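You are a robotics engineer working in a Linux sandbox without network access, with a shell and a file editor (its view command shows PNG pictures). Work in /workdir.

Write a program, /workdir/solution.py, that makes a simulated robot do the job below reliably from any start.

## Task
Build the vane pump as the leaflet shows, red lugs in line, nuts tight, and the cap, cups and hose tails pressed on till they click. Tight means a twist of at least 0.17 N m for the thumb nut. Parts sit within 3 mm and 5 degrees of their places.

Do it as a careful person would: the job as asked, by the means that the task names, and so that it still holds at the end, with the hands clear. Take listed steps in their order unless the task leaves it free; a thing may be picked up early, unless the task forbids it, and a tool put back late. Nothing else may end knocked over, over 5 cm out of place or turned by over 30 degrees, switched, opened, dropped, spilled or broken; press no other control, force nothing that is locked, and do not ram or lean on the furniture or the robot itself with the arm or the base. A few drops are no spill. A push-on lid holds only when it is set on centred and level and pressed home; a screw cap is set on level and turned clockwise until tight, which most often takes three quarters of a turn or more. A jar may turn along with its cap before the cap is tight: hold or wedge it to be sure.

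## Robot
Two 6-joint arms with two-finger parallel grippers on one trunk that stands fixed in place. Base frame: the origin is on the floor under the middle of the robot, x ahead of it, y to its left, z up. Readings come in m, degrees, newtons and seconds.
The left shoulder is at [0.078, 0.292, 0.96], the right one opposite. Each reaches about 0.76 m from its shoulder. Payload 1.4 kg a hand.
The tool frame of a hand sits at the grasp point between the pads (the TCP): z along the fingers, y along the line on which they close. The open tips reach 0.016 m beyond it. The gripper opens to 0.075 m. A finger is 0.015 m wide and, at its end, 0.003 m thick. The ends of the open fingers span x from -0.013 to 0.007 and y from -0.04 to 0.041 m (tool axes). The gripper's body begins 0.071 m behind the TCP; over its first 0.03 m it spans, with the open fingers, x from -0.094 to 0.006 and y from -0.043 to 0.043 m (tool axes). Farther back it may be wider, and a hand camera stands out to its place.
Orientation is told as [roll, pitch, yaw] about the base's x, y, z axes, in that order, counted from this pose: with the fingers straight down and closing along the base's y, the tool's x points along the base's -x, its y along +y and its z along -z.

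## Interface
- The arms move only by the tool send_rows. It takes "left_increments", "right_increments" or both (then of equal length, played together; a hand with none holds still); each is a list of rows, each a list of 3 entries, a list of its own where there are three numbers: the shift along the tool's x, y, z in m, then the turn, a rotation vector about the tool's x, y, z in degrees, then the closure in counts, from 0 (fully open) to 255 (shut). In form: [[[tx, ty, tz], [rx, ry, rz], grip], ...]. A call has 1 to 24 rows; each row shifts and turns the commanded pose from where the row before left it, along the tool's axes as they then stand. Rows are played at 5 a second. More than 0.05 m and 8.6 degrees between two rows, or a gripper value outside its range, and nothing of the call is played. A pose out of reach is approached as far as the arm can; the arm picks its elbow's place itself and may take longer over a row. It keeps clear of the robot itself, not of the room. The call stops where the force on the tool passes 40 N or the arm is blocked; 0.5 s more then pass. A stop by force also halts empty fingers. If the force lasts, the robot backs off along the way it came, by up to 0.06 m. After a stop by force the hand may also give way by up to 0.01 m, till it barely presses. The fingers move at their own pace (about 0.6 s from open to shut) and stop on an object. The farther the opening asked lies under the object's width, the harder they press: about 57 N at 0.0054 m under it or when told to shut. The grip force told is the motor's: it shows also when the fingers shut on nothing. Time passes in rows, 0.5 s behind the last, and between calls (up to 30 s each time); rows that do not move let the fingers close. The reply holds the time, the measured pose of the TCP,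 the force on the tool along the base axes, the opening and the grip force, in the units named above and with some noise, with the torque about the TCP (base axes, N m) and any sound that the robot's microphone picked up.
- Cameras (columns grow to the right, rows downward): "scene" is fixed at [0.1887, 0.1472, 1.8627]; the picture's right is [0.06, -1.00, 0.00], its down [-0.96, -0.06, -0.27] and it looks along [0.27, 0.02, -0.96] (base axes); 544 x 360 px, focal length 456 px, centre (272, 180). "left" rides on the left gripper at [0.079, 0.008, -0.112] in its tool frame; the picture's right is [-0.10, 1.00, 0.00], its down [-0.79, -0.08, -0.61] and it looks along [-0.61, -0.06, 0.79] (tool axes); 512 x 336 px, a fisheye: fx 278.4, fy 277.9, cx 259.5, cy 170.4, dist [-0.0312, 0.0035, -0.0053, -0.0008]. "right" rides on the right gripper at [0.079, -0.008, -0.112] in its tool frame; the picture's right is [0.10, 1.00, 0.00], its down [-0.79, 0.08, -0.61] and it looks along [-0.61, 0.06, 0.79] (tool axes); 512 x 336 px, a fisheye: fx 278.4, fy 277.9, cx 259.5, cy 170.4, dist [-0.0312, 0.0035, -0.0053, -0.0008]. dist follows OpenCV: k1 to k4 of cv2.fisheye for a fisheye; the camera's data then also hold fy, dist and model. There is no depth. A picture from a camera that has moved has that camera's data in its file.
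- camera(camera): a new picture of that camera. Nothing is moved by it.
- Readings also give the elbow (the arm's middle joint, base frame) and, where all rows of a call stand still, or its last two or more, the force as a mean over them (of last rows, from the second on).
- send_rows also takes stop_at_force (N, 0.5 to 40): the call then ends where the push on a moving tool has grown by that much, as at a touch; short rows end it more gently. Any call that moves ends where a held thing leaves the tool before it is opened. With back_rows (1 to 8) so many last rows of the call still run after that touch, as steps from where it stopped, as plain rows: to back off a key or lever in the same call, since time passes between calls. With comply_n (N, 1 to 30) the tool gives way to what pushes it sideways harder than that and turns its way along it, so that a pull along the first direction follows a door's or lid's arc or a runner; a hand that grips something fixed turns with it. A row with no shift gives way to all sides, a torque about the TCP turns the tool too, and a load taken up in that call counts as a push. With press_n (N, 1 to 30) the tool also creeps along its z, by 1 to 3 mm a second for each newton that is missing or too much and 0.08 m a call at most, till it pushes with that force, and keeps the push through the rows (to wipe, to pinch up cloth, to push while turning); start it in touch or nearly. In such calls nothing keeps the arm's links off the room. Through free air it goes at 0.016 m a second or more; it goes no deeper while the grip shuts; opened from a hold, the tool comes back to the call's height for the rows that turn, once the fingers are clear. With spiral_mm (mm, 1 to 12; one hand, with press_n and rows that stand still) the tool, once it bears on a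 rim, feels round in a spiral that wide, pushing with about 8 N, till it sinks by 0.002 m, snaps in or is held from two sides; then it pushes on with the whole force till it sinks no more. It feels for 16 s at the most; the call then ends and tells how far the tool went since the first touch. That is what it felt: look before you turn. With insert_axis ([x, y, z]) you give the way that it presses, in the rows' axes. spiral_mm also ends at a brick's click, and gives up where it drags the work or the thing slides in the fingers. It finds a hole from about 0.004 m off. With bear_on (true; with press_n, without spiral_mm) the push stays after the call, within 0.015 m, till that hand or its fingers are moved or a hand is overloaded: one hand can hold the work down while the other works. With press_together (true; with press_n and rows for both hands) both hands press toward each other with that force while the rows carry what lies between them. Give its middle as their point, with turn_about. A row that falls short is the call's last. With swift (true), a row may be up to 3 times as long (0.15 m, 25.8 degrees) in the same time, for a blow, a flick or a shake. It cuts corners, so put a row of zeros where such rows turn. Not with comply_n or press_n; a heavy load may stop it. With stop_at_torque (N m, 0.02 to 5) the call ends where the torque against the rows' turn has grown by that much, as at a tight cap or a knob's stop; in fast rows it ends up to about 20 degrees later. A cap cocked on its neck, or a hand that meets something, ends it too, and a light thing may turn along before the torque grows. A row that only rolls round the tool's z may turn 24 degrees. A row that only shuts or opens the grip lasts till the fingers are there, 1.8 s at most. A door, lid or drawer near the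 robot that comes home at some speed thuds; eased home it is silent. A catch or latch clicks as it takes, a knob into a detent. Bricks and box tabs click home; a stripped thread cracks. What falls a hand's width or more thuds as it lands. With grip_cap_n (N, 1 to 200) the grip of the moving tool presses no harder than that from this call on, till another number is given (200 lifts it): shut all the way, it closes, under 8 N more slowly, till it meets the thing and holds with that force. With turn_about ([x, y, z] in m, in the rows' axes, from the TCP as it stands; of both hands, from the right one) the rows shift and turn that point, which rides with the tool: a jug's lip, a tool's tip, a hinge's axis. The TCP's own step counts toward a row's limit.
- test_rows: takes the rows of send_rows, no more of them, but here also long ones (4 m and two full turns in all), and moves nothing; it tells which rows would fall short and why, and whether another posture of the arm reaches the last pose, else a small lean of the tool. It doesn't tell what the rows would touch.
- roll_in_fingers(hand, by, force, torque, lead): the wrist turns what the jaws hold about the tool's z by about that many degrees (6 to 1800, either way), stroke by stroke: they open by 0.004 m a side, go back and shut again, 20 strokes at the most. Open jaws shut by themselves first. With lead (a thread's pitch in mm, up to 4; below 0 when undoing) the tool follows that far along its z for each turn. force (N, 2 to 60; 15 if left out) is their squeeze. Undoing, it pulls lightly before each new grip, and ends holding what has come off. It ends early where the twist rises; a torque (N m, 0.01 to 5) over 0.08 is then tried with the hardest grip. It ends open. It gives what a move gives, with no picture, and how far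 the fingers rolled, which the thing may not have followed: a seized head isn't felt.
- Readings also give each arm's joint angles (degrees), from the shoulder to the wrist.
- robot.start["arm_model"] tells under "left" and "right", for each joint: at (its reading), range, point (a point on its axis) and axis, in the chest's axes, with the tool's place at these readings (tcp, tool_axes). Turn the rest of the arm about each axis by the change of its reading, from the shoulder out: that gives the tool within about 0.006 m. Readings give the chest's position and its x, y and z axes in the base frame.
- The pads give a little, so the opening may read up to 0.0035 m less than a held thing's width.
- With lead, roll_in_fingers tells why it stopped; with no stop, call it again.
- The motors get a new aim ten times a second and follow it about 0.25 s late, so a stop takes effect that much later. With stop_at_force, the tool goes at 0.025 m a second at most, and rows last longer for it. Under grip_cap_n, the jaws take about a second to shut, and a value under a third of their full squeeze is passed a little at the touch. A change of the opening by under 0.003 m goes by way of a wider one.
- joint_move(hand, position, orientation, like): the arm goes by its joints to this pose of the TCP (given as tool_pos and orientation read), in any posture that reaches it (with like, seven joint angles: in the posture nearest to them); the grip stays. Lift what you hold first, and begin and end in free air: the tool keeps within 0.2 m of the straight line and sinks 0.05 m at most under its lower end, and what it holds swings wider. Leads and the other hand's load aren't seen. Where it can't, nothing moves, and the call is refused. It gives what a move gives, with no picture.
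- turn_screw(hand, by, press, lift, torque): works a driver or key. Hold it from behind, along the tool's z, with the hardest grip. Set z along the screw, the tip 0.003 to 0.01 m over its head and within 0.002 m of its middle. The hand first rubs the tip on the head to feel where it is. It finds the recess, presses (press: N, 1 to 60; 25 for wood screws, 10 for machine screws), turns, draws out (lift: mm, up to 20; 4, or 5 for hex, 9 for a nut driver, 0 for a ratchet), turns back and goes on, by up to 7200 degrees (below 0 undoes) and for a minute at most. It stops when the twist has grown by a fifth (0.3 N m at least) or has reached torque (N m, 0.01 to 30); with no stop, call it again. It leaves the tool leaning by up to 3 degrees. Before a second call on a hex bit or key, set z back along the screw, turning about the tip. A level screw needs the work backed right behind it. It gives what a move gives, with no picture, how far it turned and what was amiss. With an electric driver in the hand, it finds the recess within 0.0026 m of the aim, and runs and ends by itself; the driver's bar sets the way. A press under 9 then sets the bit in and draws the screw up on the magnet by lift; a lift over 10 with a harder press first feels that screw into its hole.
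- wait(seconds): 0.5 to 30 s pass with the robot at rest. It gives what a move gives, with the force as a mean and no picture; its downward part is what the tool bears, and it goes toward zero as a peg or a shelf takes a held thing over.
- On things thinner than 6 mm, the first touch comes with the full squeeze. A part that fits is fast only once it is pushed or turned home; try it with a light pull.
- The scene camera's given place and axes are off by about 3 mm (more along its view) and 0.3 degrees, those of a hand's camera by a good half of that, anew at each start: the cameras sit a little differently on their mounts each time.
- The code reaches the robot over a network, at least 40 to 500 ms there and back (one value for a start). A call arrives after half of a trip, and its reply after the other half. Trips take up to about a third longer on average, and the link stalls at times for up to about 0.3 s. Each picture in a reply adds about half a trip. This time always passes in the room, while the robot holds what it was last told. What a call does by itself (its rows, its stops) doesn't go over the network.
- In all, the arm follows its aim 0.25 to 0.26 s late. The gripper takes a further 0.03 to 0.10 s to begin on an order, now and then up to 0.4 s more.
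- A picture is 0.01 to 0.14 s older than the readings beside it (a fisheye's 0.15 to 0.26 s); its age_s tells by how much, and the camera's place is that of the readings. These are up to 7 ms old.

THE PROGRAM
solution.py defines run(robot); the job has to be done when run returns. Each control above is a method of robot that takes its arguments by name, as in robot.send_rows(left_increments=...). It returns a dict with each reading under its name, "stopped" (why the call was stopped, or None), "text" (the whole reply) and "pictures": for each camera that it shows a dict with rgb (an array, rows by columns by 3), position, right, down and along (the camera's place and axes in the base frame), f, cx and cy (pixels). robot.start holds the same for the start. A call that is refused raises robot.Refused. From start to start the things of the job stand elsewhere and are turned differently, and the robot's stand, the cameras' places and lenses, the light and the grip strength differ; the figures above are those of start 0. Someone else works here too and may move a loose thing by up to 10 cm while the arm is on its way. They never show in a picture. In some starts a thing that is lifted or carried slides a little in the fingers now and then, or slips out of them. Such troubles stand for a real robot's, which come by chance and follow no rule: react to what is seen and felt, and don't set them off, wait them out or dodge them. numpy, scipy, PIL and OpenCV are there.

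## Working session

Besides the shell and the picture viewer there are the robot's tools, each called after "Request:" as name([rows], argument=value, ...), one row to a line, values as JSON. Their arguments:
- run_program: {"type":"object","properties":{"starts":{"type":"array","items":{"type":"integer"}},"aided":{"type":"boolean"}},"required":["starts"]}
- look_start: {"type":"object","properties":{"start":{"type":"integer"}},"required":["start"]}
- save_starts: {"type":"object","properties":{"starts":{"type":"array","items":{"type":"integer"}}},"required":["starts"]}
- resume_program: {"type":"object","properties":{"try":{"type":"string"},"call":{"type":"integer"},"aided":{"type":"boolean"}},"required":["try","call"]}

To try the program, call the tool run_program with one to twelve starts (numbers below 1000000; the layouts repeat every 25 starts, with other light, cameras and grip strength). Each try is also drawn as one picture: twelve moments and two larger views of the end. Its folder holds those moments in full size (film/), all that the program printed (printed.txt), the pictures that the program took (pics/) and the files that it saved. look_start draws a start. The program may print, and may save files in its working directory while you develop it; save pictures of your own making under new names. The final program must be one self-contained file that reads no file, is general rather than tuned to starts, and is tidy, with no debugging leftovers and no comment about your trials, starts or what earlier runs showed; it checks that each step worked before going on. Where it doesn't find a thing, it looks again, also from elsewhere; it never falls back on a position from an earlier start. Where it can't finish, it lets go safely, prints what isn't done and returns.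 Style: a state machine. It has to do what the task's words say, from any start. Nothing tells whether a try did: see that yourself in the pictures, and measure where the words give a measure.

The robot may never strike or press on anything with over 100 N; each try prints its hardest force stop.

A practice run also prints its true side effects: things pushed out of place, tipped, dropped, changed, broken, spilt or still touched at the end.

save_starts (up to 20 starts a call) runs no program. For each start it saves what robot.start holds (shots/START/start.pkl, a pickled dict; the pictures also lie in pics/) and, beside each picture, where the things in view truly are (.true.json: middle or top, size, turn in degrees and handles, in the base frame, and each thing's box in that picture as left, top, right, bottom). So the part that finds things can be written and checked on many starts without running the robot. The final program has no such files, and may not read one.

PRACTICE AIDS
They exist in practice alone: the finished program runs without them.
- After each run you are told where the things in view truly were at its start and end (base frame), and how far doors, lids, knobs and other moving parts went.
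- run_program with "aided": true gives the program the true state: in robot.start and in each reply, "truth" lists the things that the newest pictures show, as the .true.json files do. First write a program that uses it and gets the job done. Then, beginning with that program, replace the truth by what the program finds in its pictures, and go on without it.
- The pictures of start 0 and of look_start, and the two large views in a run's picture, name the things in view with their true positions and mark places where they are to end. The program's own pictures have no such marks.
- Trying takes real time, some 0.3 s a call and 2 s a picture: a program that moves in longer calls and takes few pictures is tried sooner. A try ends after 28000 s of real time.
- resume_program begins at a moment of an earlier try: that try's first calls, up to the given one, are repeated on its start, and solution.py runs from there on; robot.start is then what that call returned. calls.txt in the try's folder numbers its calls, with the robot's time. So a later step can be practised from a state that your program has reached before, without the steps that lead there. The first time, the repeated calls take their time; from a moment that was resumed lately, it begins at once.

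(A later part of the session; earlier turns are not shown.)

View /workdir/v/a.png

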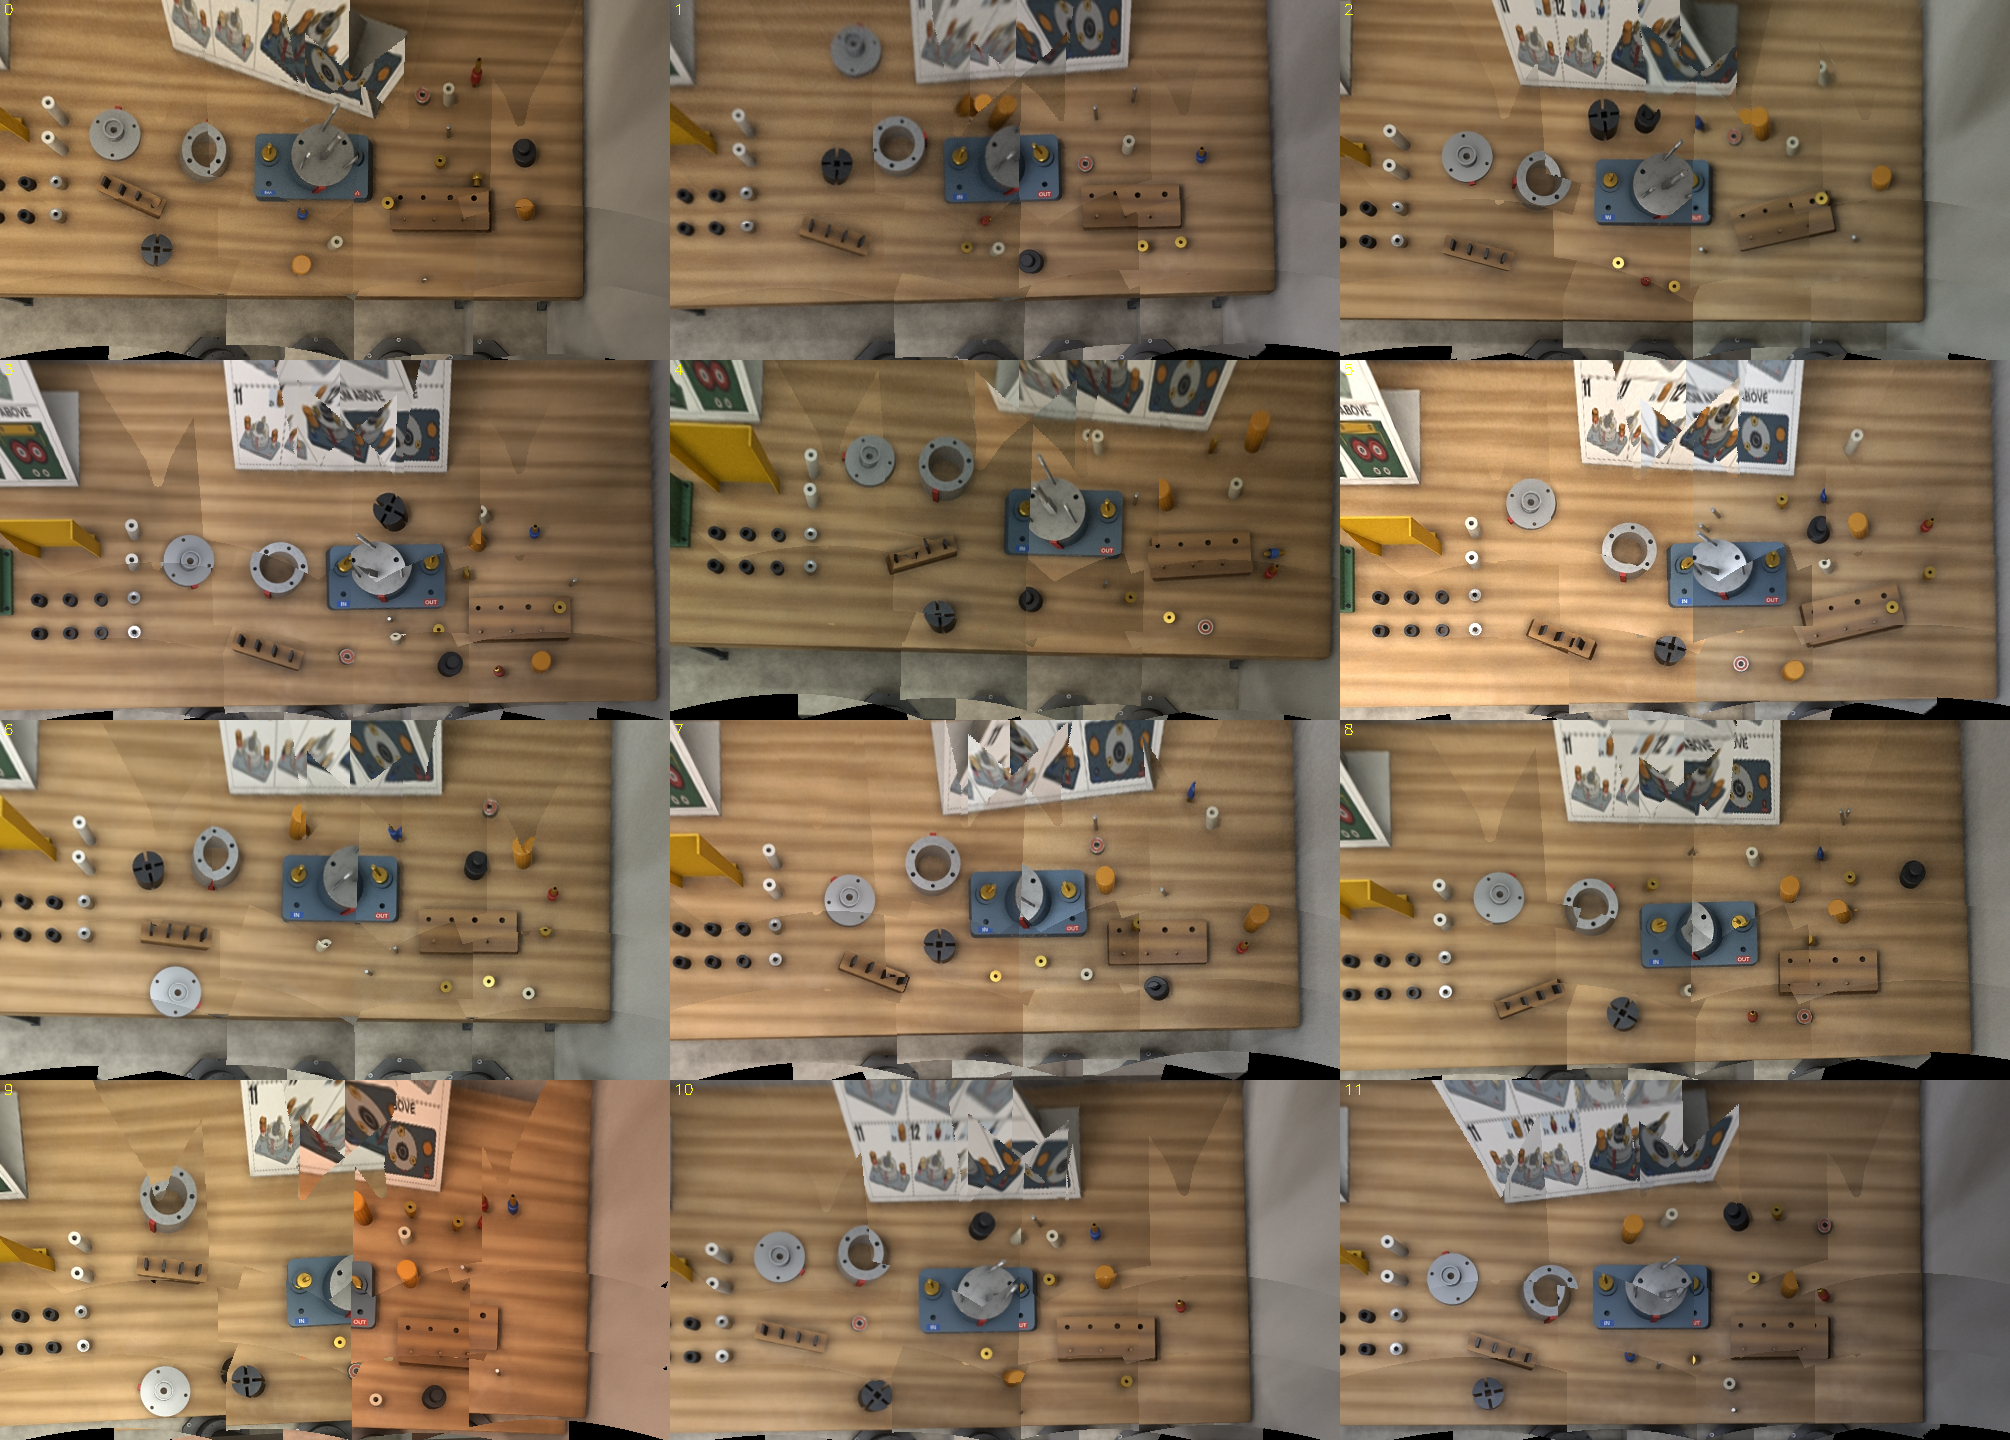

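```bash
cd /workdir; wc -l src/*.py dev/*.py
```

```text
   11 src/00_head.py
  363 src/10_geo.py
  229 src/20_arm.py
   27 src/30_parts.py
   85 src/40_cal.py
   29 src/45_find.py
   65 dev/ba.py
   29 dev/ba0.py
   33 dev/ba_base.py
   48 dev/ba_base2.py
   27 dev/ba_base3.py
   26 dev/ba_ring.py
   24 dev/basepos.py
   37 dev/calan.py
   17 dev/ds.py
   70 dev/fing.py
    8 dev/fr.py
    7 dev/fr2.py
   13 dev/fr3.py
   44 dev/kin0.py
   52 dev/lib0.py
   70 dev/lib1.py
    7 dev/load.py
    5 dev/m2.py
   19 dev/mont.py
    9 dev/t1.py
   19 dev/t2.py
   21 dev/t3.py
    8 dev/zoom.py
 1402 total
```

```bash
cd /workdir; cat src/00_head.py src/10_geo.py
```

```text
"""Builds the vane pump of the leaflet with two arms, guided by the hand cameras."""
import copy
import math

import cv2
import numpy as np
from scipy.spatial.transform import Rotation

MM = 0.001
TABLE = 0.74
UP = np.array([0.0, 0.0, 1.0])


# ---------------------------------------------------------------- poses

def turn(axis, degrees):
    """Rotation matrix about a named axis."""
    c, s = math.cos(math.radians(degrees)), math.sin(math.radians(degrees))
    i, j = {"x": (1, 2), "y": (2, 0), "z": (0, 1)}[axis]
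    R = np.eye(3)
    R[i, i], R[i, j], R[j, i], R[j, j] = c, -s, s, c
    return R


def from_rotvec(radians):
    return Rotation.from_rotvec(radians).as_matrix()


def to_rotvec(R):
    return Rotation.from_matrix(R).as_rotvec()


def pose(position=(0, 0, 0), R=None):
    T = np.eye(4)
    T[:3, 3] = position
    if R is not None:
        T[:3, :3] = R
    return T


def inverse(T):
    return pose(-T[:3, :3].T @ T[:3, 3], T[:3, :3].T)


def carry(T, points):
    return np.asarray(points, float) @ T[:3, :3].T + T[:3, 3]


def shifted(T, step):
    return pose(T[:3, 3] + step, T[:3, :3])


def turned_about(T, R, point):
    return pose(point + R @ (T[:3, 3] - point), R @ T[:3, :3])


def unit(v):
    return v / np.maximum(np.linalg.norm(v, axis=-1, keepdims=True), 1e-12)


def wrap(degrees, period=360.0):
    return (degrees + period / 2) % period - period / 2


def heading(v):
    return math.degrees(math.atan2(v[1], v[0]))


def flat(degrees):
    """Level unit vector with this heading."""
    return turn("z", degrees)[:, 0]


def angle_between(a, b):
    return math.degrees(math.acos(np.clip(unit(a) @ unit(b), -1, 1)))


def swing(a, b):
    """Smallest rotation that takes direction a to direction b."""
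    return from_rotvec(unit(np.cross(a, b)) * math.radians(angle_between(a, b)))


# ---------------------------------------------------------------- shapes

class Shape:
    """Upright cylinders and prisms, given in mm, with sample points along their edges."""

    def __init__(self, spacing=2.0):
        self.spacing = spacing
        self.rounds, self.prisms, self.edges = [], [], []

    def circle(self, x, y, r, z, weight=1.0, dark=0):
        """dark: 1 where the inside is the darker side, -1 where the outside is."""
        count = max(10, int(2 * math.pi * round(r) / self.spacing))
        a = np.arange(count) * 2 * math.pi / count
        out = np.stack([np.cos(a), np.sin(a), 0 * a], 1)
        self.edges.append(((out * r + [x, y, z]) * MM, np.cross(UP, out), -out * dark, np.full(count, weight)))
        return self

    def line(self, a, b, weight=1.0, dark=(0, 0, 0)):
        a, b = np.array(a, float), np.array(b, float)
        count = max(2, int(np.linalg.norm(b - a) / self.spacing + 0.01))
        t = (np.arange(count)[:, None] + 0.5) / count
        self.edges.append(((a + t * (b - a)) * MM, np.tile(unit(b - a), (count, 1)),
                           np.tile(np.array(dark, float), (count, 1)), np.full(count, weight)))
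        return self

    def outline(self, corners, z, weight=1.0, dark=0):
        """corners run anticlockwise."""
        for a, b in zip(corners, corners[1:] + corners[:1]):
            inward = unit(np.array([a[1] - b[1], b[0] - a[0], 0.0]))
            self.line((*a, z), (*b, z), weight, inward * dark)
        return self

    def cylinder(self, x, y, r, z0, z1, top=1.0, side=1.0, foot=1.0, bore=None):
        """top, side and foot weigh its edges; bore is (x, y, r) of a hole that one can see through."""
        self.rounds.append((x * MM, y * MM, r * MM, z0 * MM, z1 * MM, side, bore and [v * MM for v in bore]))
        for z, weight in ((z1, top), (z0, foot)):
            if weight:
                self.circle(x, y, r, z, weight)
        return self

    def prism(self, corners, z0, z1, top=1.0, side=1.0, foot=1.0):
        self.prisms.append((np.array(corners, float) * MM, z0 * MM, z1 * MM))
        for z, weight in ((z1, top), (z0, foot)):
            if weight:
                self.outline(corners, z, weight)
        for corner in corners if side else ():
            self.line((*corner, z0), (*corner, z1), side)
        return self

    def samples(self, eye):
        """Edge points, their directions, darker sides and weights, with the outlines seen from eye."""
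        edges = list(self.edges)
        for x, y, r, z0, z1, weight, _ in self.rounds:
            if not weight:
                continue
            distance = math.hypot(eye[0] - x, eye[1] - y)
            count = max(1, int((z1 - z0) / (self.spacing * MM) + 0.01))
            z = z0 + (np.arange(count) + 0.5) / count * (z1 - z0)
            for sign in (-1, 1):
                a = math.atan2(eye[1] - y, eye[0] - x) + sign * math.acos(min(1.0, r / max(distance, 1e-9)))
                points = np.stack([0 * z + x + r * math.cos(a), 0 * z + y + r * math.sin(a), z], 1)
                edges.append((points, np.tile(UP, (count, 1)), np.zeros((count, 3)), np.full(count, weight)))
        return [np.concatenate(column) for column in zip(*edges)]

    def spans(self, start, step, grow):
        """For each solid, the range of t in which start + t * step is inside it."""
        step = np.where(np.abs(step) < 1e-9, 1e-9, step)

        def between(z0, z1):
            a, b = (z0 - grow - start[:, 2]) / step[:, 2], (z1 + grow - start[:, 2]) / step[:, 2]
            return np.minimum(a, b), np.maximum(a, b)

        def within(x, y, r):
            ox, oy = start[:, 0] - x, start[:, 1] - y
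            a = step[:, 0] ** 2 + step[:, 1] ** 2
            b = (ox * step[:, 0] + oy * step[:, 1]) / a
            square = b * b - (ox * ox + oy * oy - r * r) / a
            root = np.where(square > 0, np.sqrt(np.abs(square)), -1e6)
            return -b - root, -b + root

        for x, y, r, z0, z1, _, bore in self.rounds:
            (a, b), (c, d) = between(z0, z1), within(x, y, r + grow)
            enter, leave = np.maximum(a, c), np.minimum(b, d)
            if bore:
                c, d = within(bore[0], bore[1], bore[2] - grow)
                yield enter, np.minimum(leave, c)
                yield np.maximum(enter, d), leave
            else:
                yield enter, leave
        for corners, z0, z1 in self.prisms:
            enter, leave = between(z0, z1)
            for a, b in zip(corners, np.roll(corners, -1, 0)):
                out = unit(np.array([b[1] - a[1], a[0] - b[0]]))
                rate = step[:, :2] @ out
                t = (grow - (start[:, :2] - a) @ out) / np.where(np.abs(rate) < 1e-12, 1e-12, rate)
                enter = np.where(rate < 0, np.maximum(enter, t), enter)
                leave = np.where(rate < 0, leave, np.minimum(leave, t))
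            yield enter, leave

    def hides(self, points, eye, grow=-0.1 * MM, skip=0.0):
        """Which points lie behind this shape as seen from eye, leaving out the first skip metres."""
        step = eye - points
        first = skip / np.linalg.norm(step, axis=1)
        hidden = np.zeros(len(points), bool)
        for enter, leave in self.spans(points, step, grow):
            hidden |= np.maximum(enter, first) < np.minimum(leave, 1)
        return hidden


def rectangle(x0, x1, y0, y1):
    return [(x0, y0), (x1, y0), (x1, y1), (x0, y1)]


# ---------------------------------------------------------------- pictures

class Picture:
    """A camera's picture; eye is the camera's pose (right, down, along) as best known."""

    def __init__(self, data):
        self.rgb = np.ascontiguousarray(data["rgb"])
        self.size = self.rgb.shape[:2]
        self.focal = np.array([data["f"], data.get("fy", data["f"])])
        self.centre = np.array([data["cx"], data["cy"]]) - 0.5
        self.dist = np.asarray(data["dist"], float) if data.get("model") == "fisheye" else None
        axes = np.stack([data["right"], data["down"], data["along"]], 1)
        self.eye = pose(data["position"], Rotation.from_matrix(axes).as_matrix())
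        lit = cv2.morphologyEx((self.rgb.max(2) > 2).astype(np.uint8), cv2.MORPH_CLOSE, np.ones((9, 9)))
        self.free = cv2.erode(lit, np.ones((7, 7)), borderValue=0) > 0
        smooth = cv2.GaussianBlur(self.rgb.astype(np.float32), (0, 0), 0.6)
        self.tones = smooth @ np.float32([[0.3, 1, -1], [0.5, 0, 2], [0.2, -1, -1]])
        self.edge_maps = None

    def bent(self, angle):
        return angle * (1 + sum(k * angle ** (2 * i + 2) for i, k in enumerate(self.dist)))

    def pixels(self, local):
        """Pixels of points given in the camera's axes."""
        if self.dist is None:
            return self.centre + self.focal * local[..., :2] / np.maximum(local[..., 2:], 1e-6)
        r = np.maximum(np.hypot(local[..., 0], local[..., 1]), 1e-12)
        angle = np.arctan2(r, local[..., 2])
        radius = self.bent(np.minimum(angle, 1.3)) + np.maximum(angle - 1.3, 0)
        return self.centre + self.focal * local[..., :2] * (radius / r)[..., None]

    def project(self, points):
        return self.pixels(carry(inverse(self.eye), points))

    def rays(self, pixels):
        """Directions of sight through these pixels, in the base frame."""
        xy = (np.asarray(pixels, float) - self.centre) / self.focal
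        r = np.maximum(np.linalg.norm(xy, axis=-1, keepdims=True), 1e-9)
        angle = np.arctan(r) if self.dist is None else r.copy()
        for _ in range(0 if self.dist is None else 8):
            angle += r - self.bent(angle)
        return np.concatenate([xy / r * np.sin(angle), np.cos(angle)], -1) @ self.eye[:3, :3].T

    def on_level(self, pixels, z):
        rays = self.rays(pixels)
        return self.eye[:3, 3] + rays * (z - self.eye[2, 3]) / np.minimum(rays[..., 2:], -1e-3)

    def shows(self, pixels):
        x, y = np.round(pixels[..., 0]).astype(int), np.round(pixels[..., 1]).astype(int)
        inside = (x >= 0) & (y >= 0) & (x < self.size[1]) & (y < self.size[0])
        return inside & self.free[np.clip(y, 0, self.size[0] - 1), np.clip(x, 0, self.size[1] - 1)]


    def hide(self, points, margin):
        """Leaves the convex outline of these points out of all measuring."""
        hull = cv2.convexHull(np.clip(np.round(self.project(points)), -2000, 2000).astype(np.int32))
        mask = cv2.fillConvexPoly(np.zeros(self.size, np.uint8), hull, 1)
        cv2.polylines(mask, [hull], True, 1, 2 * margin + 1)
        self.free = self.free & (mask == 0)

    def edges(self):
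        """How clearly an edge runs through each pixel, for eight directions of its normal."""
        if self.edge_maps is None:
            gx, gy = (cv2.Sobel(self.tones, -1, *d) / 8 / (self.tones[..., :1] + 30) for d in ((1, 0), (0, 1)))
            xx, xy, yy = (gx * gx).sum(2), (gx * gy).sum(2), (gy * gy).sum(2)
            self.edge_maps = []
            for a in np.arange(8) * math.pi / 8:
                across = (xx - yy) * math.cos(2 * a) + 2 * xy * math.sin(2 * a)
                clear = np.clip(across / (xx + yy + 0.04 ** 2), 0, 1) ** 3
                self.edge_maps.append(clear.astype(np.float32))
        return self.edge_maps


def read(image, pixels):
    """Values of an image between its pixels; pixels is an array of rows of (x, y)."""
    return cv2.remap(image, np.ascontiguousarray(pixels, np.float32), None, cv2.INTER_CUBIC,
                     borderMode=cv2.BORDER_REPLICATE)


# ---------------------------------------------------------------- fitting shapes to edges

def edge_offsets(picture, pixels, normals, dark, reach):
    """Colour steps across each edge point: their offsets in pixels and their strengths."""
    s = np.arange(-reach - 1, reach + 1.01, 0.5)
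    along = normals[:, ::-1] * [-1, 1]
    line = pixels[:, None] + s[:, None] * normals[:, None]
    tones = sum(read(picture.tones, line + k * along[:, None]) for k in (-1, 0, 1)) / 3
    slope = tones[:, 2:] - tones[:, :-2]
    strength = np.where(slope[..., 0] * dark[:, None] > 0, 0, np.linalg.norm(slope, axis=2))
    a, b, c = strength[:, :-2], strength[:, 1:-1], strength[:, 2:]
    peak = (b >= a) & (b > c)
    offsets = s[2:-2] + np.where(peak, 0.25 * (a - c) / np.minimum(a - 2 * b + c, -1e-9), 0)
    return offsets, np.where(peak, b / (tones[:, 2:-2, 0] + 30), 0)


def visible_edges(picture, shape, T, blockers=()):
    """The shape's edge points that nothing hides, in its own frame."""
    eye = carry(inverse(T), picture.eye[:3, 3])
    points, runs, dark, weights = shape.samples(eye)
    keep = ~shape.hides(points, eye) & ~shape.hides(points, eye, 0.8 * MM, 8 * MM)
    for other, place in blockers:
        into = inverse(place)
        keep &= ~other.hides(carry(into @ T, points), carry(into, picture.eye[:3, 3]), 1.2 * MM)
    return points[keep], runs[keep], dark[keep], weights[keep]


def edge_pixels(picture, T, points, runs, dark):
    pixels = picture.project(carry(T, points))
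    normals = unit(picture.project(carry(T, points + runs * 1e-4)) - pixels)[:, ::-1] * [1, -1]
    return pixels, normals, np.sign(((picture.project(carry(T, points + dark * 1e-4)) - pixels) * normals).sum(1))


def best_shifts(picture, shape, T, reach, blockers=(), count=1, blur=1.0):
    """Turns of the shape about the camera that lay its edges best on the picture's: (score, pose)."""
    points, runs, dark, weights = visible_edges(picture, shape, T, blockers)
    pixels, normals, _ = edge_pixels(picture, T, points, runs, dark)
    bins = np.round(np.arctan2(normals[:, 1], normals[:, 0]) * 8 / math.pi).astype(int) % 8
    maps = [np.pad(np.where(picture.free, m, 0.15), 2 * reach, constant_values=0.15) for m in picture.edges()]
    score = np.zeros((2 * reach + 1,) * 2, np.float32)
    for (x, y), k, weight in zip(np.round(pixels).astype(int) + reach, bins, weights):
        if 0 <= x < picture.size[1] + 2 * reach and 0 <= y < picture.size[0] + 2 * reach:
            score += weight * maps[k][y:y + 2 * reach + 1, x:x + 2 * reach + 1]
    score = cv2.GaussianBlur(score, (0, 0), blur) / max(weights.sum(), 1)
    peaks = np.argwhere(score >= cv2.dilate(score, np.ones((5, 5))))
    peaks = peaks[np.argsort(-score[tuple(peaks.T)])][:count]
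    middle = pixels.mean(0) if len(pixels) else picture.centre
    return [(float(score[y, x]), turned_about(T, swing(picture.rays(middle), picture.rays(
        middle + [x - reach, y - reach])), picture.eye[:3, 3])) for y, x in peaks]


def spread(turns, slides, axes=np.eye(3)):
    """Covariance of a pose from its deviations in degrees about and mm along these axes."""
    root = np.kron(np.eye(2), axes) * np.r_[turns, slides]
    return root @ root.T + 1e-8 * np.eye(6)


def twisted(T, twist, pivot):
    return shifted(turned_about(T, from_rotvec(np.radians(twist[:3])), pivot), twist[3:] * MM)


def twist_between(A, B, pivot):
    """The turn (degrees) about the pivot and the shift (mm) that take pose A to pose B."""
    D = B @ inverse(A)
    return np.r_[np.degrees(to_rotvec(D[:3, :3])), (carry(D, pivot) - pivot) / MM]


class Fit:
    """A shape's pose, fitted to a picture's edges, given an expected pose and its spread about a pivot."""

    def __init__(self, picture, shape, expected, covariance, pivot=None, start=None, blockers=(), reach=4):
        self.pivot = expected[:3, 3] if pivot is None else pivot
        self.pose = expected if start is None else start
        self.support = self.seen = self.surprise = 0.0
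        prior = self.information = np.linalg.inv(covariance)
        widths = [w for w in (8, 6, 4, 3) if w <= reach] + [2, 2, 1.5, 1.5]
        for step, width in enumerate(widths):
            if step % 3 == 0:
                points, runs, dark, weights = visible_edges(picture, shape, self.pose, blockers)
            if len(points) < 4:
                return
            pixels, normals, darker = edge_pixels(picture, self.pose, points, runs, dark)
            offsets, strength = edge_offsets(picture, pixels, normals, darker, math.ceil(width))
            pick = (np.sqrt(np.minimum(strength, 0.2)) * np.exp(-(offsets / width) ** 2)).argmax(1)[:, None]
            offsets, strength = (np.take_along_axis(v, pick, 1)[:, 0] for v in (offsets, strength))
            shown = weights * picture.shows(pixels)
            clear = np.clip((strength - 0.015) / 0.06, 0, 1)
            rates = np.stack([((picture.project(carry(twisted(self.pose, d, self.pivot), points)) - pixels)
                               * normals).sum(1) for d in np.eye(6) * 0.01], 1) / 0.01
            away = twist_between(expected, self.pose, self.pivot)
            change = np.zeros(6)
            for _ in range(3):
                left = offsets - rates @ change
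                trust = shown * clear / (1 + (left / (0.3 * width)) ** 2) / 0.8
                self.information = prior + rates.T @ (rates * trust[:, None])
                change = np.linalg.solve(self.information, rates.T @ (trust * offsets) - prior @ away)
            self.pose = twisted(self.pose, change, self.pivot)
            self.seen = float(shown.sum())
            self.support = float((shown * clear * np.exp(-(left / 0.9) ** 2)).sum() / max(self.seen, 1))
            self.surprise = math.sqrt((away + change) @ prior @ (away + change))
```

```bash
cd /workdir; cat src/20_arm.py src/30_parts.py
```

```text
# ---------------------------------------------------------------- the arm's geometry

SIGN = {"left": 1, "right": -1}
UPPER_ARM, FOREARM, WRIST, ELBOW_BEND = 0.264, 0.2523, 0.0738, 13.75
WRIST_TO_TCP = np.array([0.044, 0.0, 0.1665])
FINGERS_DOWN = np.diag([-1.0, 1.0, -1.0])
LOWEST = np.array([-140.0, -80.0, 26.0, -86.0, 5.0, -115.0])
HIGHEST = np.array([140.0, 112.0, 168.0, 86.0, 175.0, 115.0])
CRUISE = TABLE + 0.18


def arm_axis(side):
    return np.array([0.06, 0.3 * SIGN[side], 0.96])


def tool_pose(side, q):
    """The TCP's pose for six joint angles."""
    s = SIGN[side]
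    slopes = np.radians([q[1], q[1] + q[2] - ELBOW_BEND, q[1] + q[2] + q[3]])
    links = np.array([UPPER_ARM, FOREARM, WRIST])
    swivel = turn("z", -s * q[0])
    R = swivel @ turn("y", sum(q[1:4]) - 180) @ turn("x", s * (q[4] - 90)) @ turn("z", s * q[5]) @ FINGERS_DOWN
    wrist = swivel @ [0.02 + links @ np.sin(slopes), 0, links @ np.cos(slopes)]
    return pose(arm_axis(side) + wrist + R @ WRIST_TO_TCP, R)


def joint_angles(side, T):
    """Joint angles for one or many poses; out of reach, the elbow's angle lies just below its range."""
    s = SIGN[side]
    wrist = T[..., :3, 3] - T[..., :3, :3] @ WRIST_TO_TCP - arm_axis(side)
    swivel = np.arctan2(wrist[..., 1], wrist[..., 0])
    R, c, n = T[..., :3, :3] @ FINGERS_DOWN, np.cos(swivel)[..., None], np.sin(swivel)[..., None]
    out, across = c * R[..., 0, :] + n * R[..., 1, :], c * R[..., 1, :] - n * R[..., 0, :]
    slope = np.arctan2(out[..., 2], R[..., 2, 2]) + math.pi
    r = np.hypot(wrist[..., 0], wrist[..., 1]) - 0.02 - WRIST * np.sin(slope)
    z = wrist[..., 2] - WRIST * np.cos(slope)
    elbow = np.arccos(np.clip((r * r + z * z - UPPER_ARM ** 2 - FOREARM ** 2) / (2 * UPPER_ARM * FOREARM), -1, 1))
    elbow = np.maximum(elbow, math.radians(LOWEST[2] - ELBOW_BEND - 3))
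    shoulder = np.arctan2(r, z) - np.arctan2(FOREARM * np.sin(elbow), UPPER_ARM + FOREARM * np.cos(elbow))
    q = np.stack([-s * swivel, shoulder, elbow, slope - shoulder - elbow,
                  -s * np.arcsin(np.clip(across[..., 2], -1, 1)), s * np.arctan2(across[..., 0], across[..., 1])], -1)
    return np.degrees(q) + [0, 0, ELBOW_BEND, -ELBOW_BEND, 90, 0]


def joint_room(q):
    """Degrees left to the nearest joint limit."""
    return np.minimum(q - LOWEST, HIGHEST - q).min(-1)


def hand_axes(yaw, lean):
    """Tool axes with level closing line, the fingers leaning toward the heading yaw."""
    return turn("z", yaw) @ turn("y", -lean) @ FINGERS_DOWN


def nominal_mount(side):
    angles = [-37.77, 0, 90 + 5.6 * SIGN[side]]
    return pose([0.0788, 0.00782 * SIGN[side], -0.1132], Rotation.from_euler("xyz", angles, degrees=True).as_matrix())


# The finger's corners as the hand camera sees them, in mm: x, distance from the inner face, z.
FINGER_TIP, FINGER_KINK, FINGER_SHOULDER = (7.53, 1.7, 11.27), (7.9, 6.2, -15.4), (8.08, 21.41, -52.13)
FINGER_BACK = (-6.43, 0, 16.38), (-45.76, 0, -42.97)


def finger_points(corners, sign, width):
    return (np.array(corners, float) + [0, width / 2, 0]) * [1, sign, 1]


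def finger_outline(width):
    """Edges of both fingers that stand out against the bench."""
    shape = Shape(2.5)
    for sign in (1, -1):
        tip, kink, shoulder, a, b = finger_points([FINGER_TIP, FINGER_KINK, FINGER_SHOULDER, *FINGER_BACK], sign, width)
        for start, end, inward in ((tip, kink, -sign), (kink, shoulder, -sign), (a, b, sign)):
            shape.line(start + 0.1 * (end - start), start + 0.9 * (end - start), dark=(0, inward, 0))
        shape.line(tip - [0, 0.8 * sign, 0], tip - [0, 0.2 * sign, 0], 2.0, (0, 0, -1))
    return shape


def gripper_outlines(side, width):
    """Convex pieces of the gripper that cover part of its camera's picture, in mm."""
    for sign in (1, -1):
        yield finger_points([FINGER_TIP, FINGER_KINK, (8, 0, 11), (8, 0, -15), FINGER_BACK[0], (-27, 0, -15)], sign, width)
        yield finger_points([FINGER_KINK, FINGER_SHOULDER, (8, 0, -15), (-27, 0, -15), (6, 24, -64), (6, 0, -66),
                             (-62, 0, -66), (-30, 24, -70)], sign, width)
    for y in range(-42, 42, 14):
        yield np.array([(x, y + step, z) for x in (6, -90) for step in (0, 14) for z in (-74.5, -110)])
    for y in (-20, -1, 18):
        yield np.array([(x, (width / 2 - y - step) * SIGN[side], z)
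                        for x in (6, -8) for step in (0, 19) for z in (-64, -76)])


# ---------------------------------------------------------------- one arm

class Arm:
    """Moves one arm by its true poses and takes its pictures."""

    LAG = np.array([0.25, 0.7, 0.55, 0.28, 0.3, 0.25])

    def __init__(self, robot, side):
        self.robot, self.side = robot, side
        self.errors = np.zeros(9)
        self.mount = nominal_mount(side)
        self.grip = 0
        self.note(robot.start)
        self.aim = self.reading

    def note(self, reply):
        self.reply, self.stopped = reply, reply["stopped"]
        R = Rotation.from_euler("xyz", reply[self.side + "_orientation"], degrees=True).as_matrix()
        self.reading = pose(reply[self.side + "_tool_pos"], R @ FINGERS_DOWN)
        self.force = np.array(reply.get(self.side + "_mean force", reply[self.side + "_wrist_force"]))
        self.torque = np.array(reply[self.side + "_wrist_torque"])
        self.width = reply[self.side + "_gripper_width"] / MM
        self.squeeze = reply[self.side + "_grasp_force"]

    def misreading(self, q, errors=None):
        """Degrees by which the links lie off the joints' readings: a fixed part and a sag."""
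        errors = self.errors if errors is None else errors
        levers = np.sin(np.radians([q[1], q[1] + q[2] - ELBOW_BEND, q[1] + q[2] + q[3]]))
        loads = np.cumsum((levers * [0.8, 0.5, 0.2])[::-1])[::-1]
        return errors[:6] + np.r_[0, errors[6:] * loads, 0, 0]

    def true_pose(self, reading, errors=None):
        q = joint_angles(self.side, reading)
        return tool_pose(self.side, q + self.misreading(q, errors)) @ inverse(tool_pose(self.side, q)) @ reading

    @property
    def pose(self):
        return self.true_pose(self.reading)

    def joints_for(self, T):
        """What the joints must read for the tool to lie truly at T."""
        q = joint_angles(self.side, T)
        return q - (self.misreading(q) if q.ndim == 1 else self.errors[:6])

    def picture(self, data=None):
        picture = Picture(data or self.robot.camera(camera=self.side)["pictures"][self.side])
        picture.reading = picture.eye @ inverse(nominal_mount(self.side))
        picture.arm = self
        self.place(picture)
        for piece in gripper_outlines(self.side, self.width):
            picture.hide(carry(picture.tool, piece * MM), 3)
        return picture

    def place(self, picture):
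        picture.tool = self.true_pose(picture.reading)
        picture.eye = picture.tool @ self.mount

    def find_mount(self, data):
        """Fits the camera's place on the hand to the open fingers in its picture."""
        picture, shape = Picture(data), finger_outline(self.width)
        picture.eye = self.mount
        loose = spread([0.15] * 3, [0.9, 0.9, 2.2], self.mount[:3, :3])
        start = best_shifts(picture, shape, np.eye(4), 8)[0][1]
        fit = Fit(picture, shape, np.eye(4), loose, self.mount[:3, 3], start, reach=8)
        fit = Fit(picture, shape, np.eye(4), loose, self.mount[:3, 3], fit.pose, reach=4)
        if fit.support > 0.6:
            self.mount = inverse(fit.pose) @ self.mount
        return fit

    def play(self, aims, grip=None, **options):
        """Sends the commanded pose through these poses; ends early at a stop."""
        self.grip = self.grip if grip is None else int(np.clip(round(grip), 0, 255))
        steps, last = [], self.aim
        for aim in aims:
            twist = twist_between(last, aim, last[:3, 3])
            count = max(1, math.ceil(max(np.linalg.norm(twist[:3]) / 8.4, np.linalg.norm(twist[3:]) / 49)))
            steps += [twisted(last, twist * (k + 1) / count, last[:3, 3]) for k in range(count)]
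            last = aim
        for first in range(0, len(steps), 24):
            chain = [self.aim] + steps[first:first + 24]
            moves = [inverse(a) @ b for a, b in zip(chain, chain[1:])]
            rows = [[m[:3, 3].round(7).tolist(), np.degrees(to_rotvec(m[:3, :3])).round(5).tolist(), self.grip]
                    for m in moves]
            self.note(self.robot.send_rows(**{self.side + "_increments": rows}, **options))
            self.aim = self.reading if self.stopped else chain[-1]
            if self.stopped:
                return False
        return True

    def reach(self, path, rest=1, grip=None, **options):
        """Follows joint angles as they shall read, leading each moving joint by its friction lag."""
        held = joint_angles(self.side, self.reading)
        lead = np.clip(joint_angles(self.side, self.aim) - held, -self.LAG, self.LAG)
        aims = []
        for q in path:
            share = np.clip(np.abs(q - held) / 0.3, 0, 1)
            lead = lead + share * (np.sign(q - held) * self.LAG - lead)
            aims.append(tool_pose(self.side, q + lead))
            held = q
        return self.play(aims + aims[-1:] * rest, grip, **options)

    def line(self, T, pace=20.0):
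        """Joint angles along the straight way to T, pace mm a row at the most."""
        start = self.pose
        twist = twist_between(start, T, start[:3, 3])
        count = max(1, math.ceil(max(np.linalg.norm(twist[:3]) * 3, np.linalg.norm(twist[3:])) / pace))
        return [self.joints_for(twisted(start, twist * (k + 1) / count, start[:3, 3])) for k in range(count)]

    def move(self, T, pace=20.0, **options):
        return self.reach(self.line(T, pace), **options)

    def open_to(self, width, rows=3, **options):
        return self.play([self.aim] * rows, 255 * (1 - width / 75), **options)

    def raised(self, q, height):
        """The posture with the TCP at least this high, as nearly over its place as the joints allow."""
        T = tool_pose(self.side, q)
        if T[2, 3] >= height:
            return q
        return np.clip(joint_angles(self.side, shifted(T, UP * (height - T[2, 3]))), LOWEST, HIGHEST)

    def way(self, start, end, height):
        """Joint angles from one posture up to this height, across, and down to another."""
        def climb(q):
            z = tool_pose(self.side, q)[2, 3]
            return [q] + [self.raised(q, h) for h in np.linspace(z, height, math.ceil(max(height - z, 0) / 0.03) + 1)[1:]]

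        up, down = climb(start), climb(end)[::-1]
        a, b = tool_pose(self.side, up[-1]), tool_pose(self.side, down[0])
        count = math.ceil(max(np.abs(down[0] - up[-1]).max() / 6, np.linalg.norm(b[:3, 3] - a[:3, 3]) / 0.04, 1))
        across = [self.raised(up[-1] + t * (down[0] - up[-1]), min(a[2, 3], b[2, 3])) for t in np.arange(1, count) / count]
        return up[1:] + across + down

    def travel(self, T, height=CRUISE, **options):
        return self.reach(self.way(joint_angles(self.side, self.reading), self.joints_for(T), height), **options)


# ---------------------------------------------------------------- the pump and its parts, in mm

DECK, HOUSING, BOLT_CIRCLE, SHAFT_X, WING = 17.5, 51.2, 41.5, -3.5, 88.0
PORT_X, POST_X, POST_SEAT, POST_TOP, STUD_TOP, SHAFT_TOP = -37.6, 14.5, 29.5, 52.0, 98.6, 105.5
STUDS = [flat(a)[:2] * BOLT_CIRCLE for a in (0, 120, 240)]
DOWELS = [flat(a)[:2] * BOLT_CIRCLE for a in (60, -60)]


def base_shape():
    shape = Shape(2.5).prism(rectangle(-65.6, 58.2, -115, 115), 0, DECK, 0, 0, 0)
    for z in (0, DECK):
        for a, b in (((-65.6, -104), (-65.6, 104)), ((58.2, -104), (58.2, 104)),
                     ((-56, 115), (48, 115)), ((-56, -115), (48, -115))):
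            shape.line((*a, z), (*b, z))
    shape.cylinder(0, 0, 52, DECK, HOUSING, side=0).prism(rectangle(-55.8, -51.5, -5.8, 5.8), DECK, 50.2)
    for y in (WING, -WING):
        shape.circle(PORT_X, y, 5.1, DECK, dark=1).outline(rectangle(-62.6, -50.2, y - 13.1, y + 13.1), DECK)
        shape.cylinder(POST_X, y, 19.9, DECK, 23.4, side=0).cylinder(POST_X, y, 13.6, 23.4, POST_SEAT, side=0)
        shape.cylinder(POST_X, y, 3.75, POST_SEAT, POST_TOP, foot=0)
    for hole in DOWELS:
        shape.circle(*hole, 4.0, HOUSING, dark=1)
    for stud in STUDS:
        shape.cylinder(*stud, 2.9, HOUSING, STUD_TOP, foot=0)
    shape.prism(rectangle(SHAFT_X - 5.3, SHAFT_X + 5.3, -5.3, 5.3), HOUSING, 78.8)
    return shape.cylinder(SHAFT_X, 0, 4.9, 78.8, SHAFT_TOP, foot=0)
```

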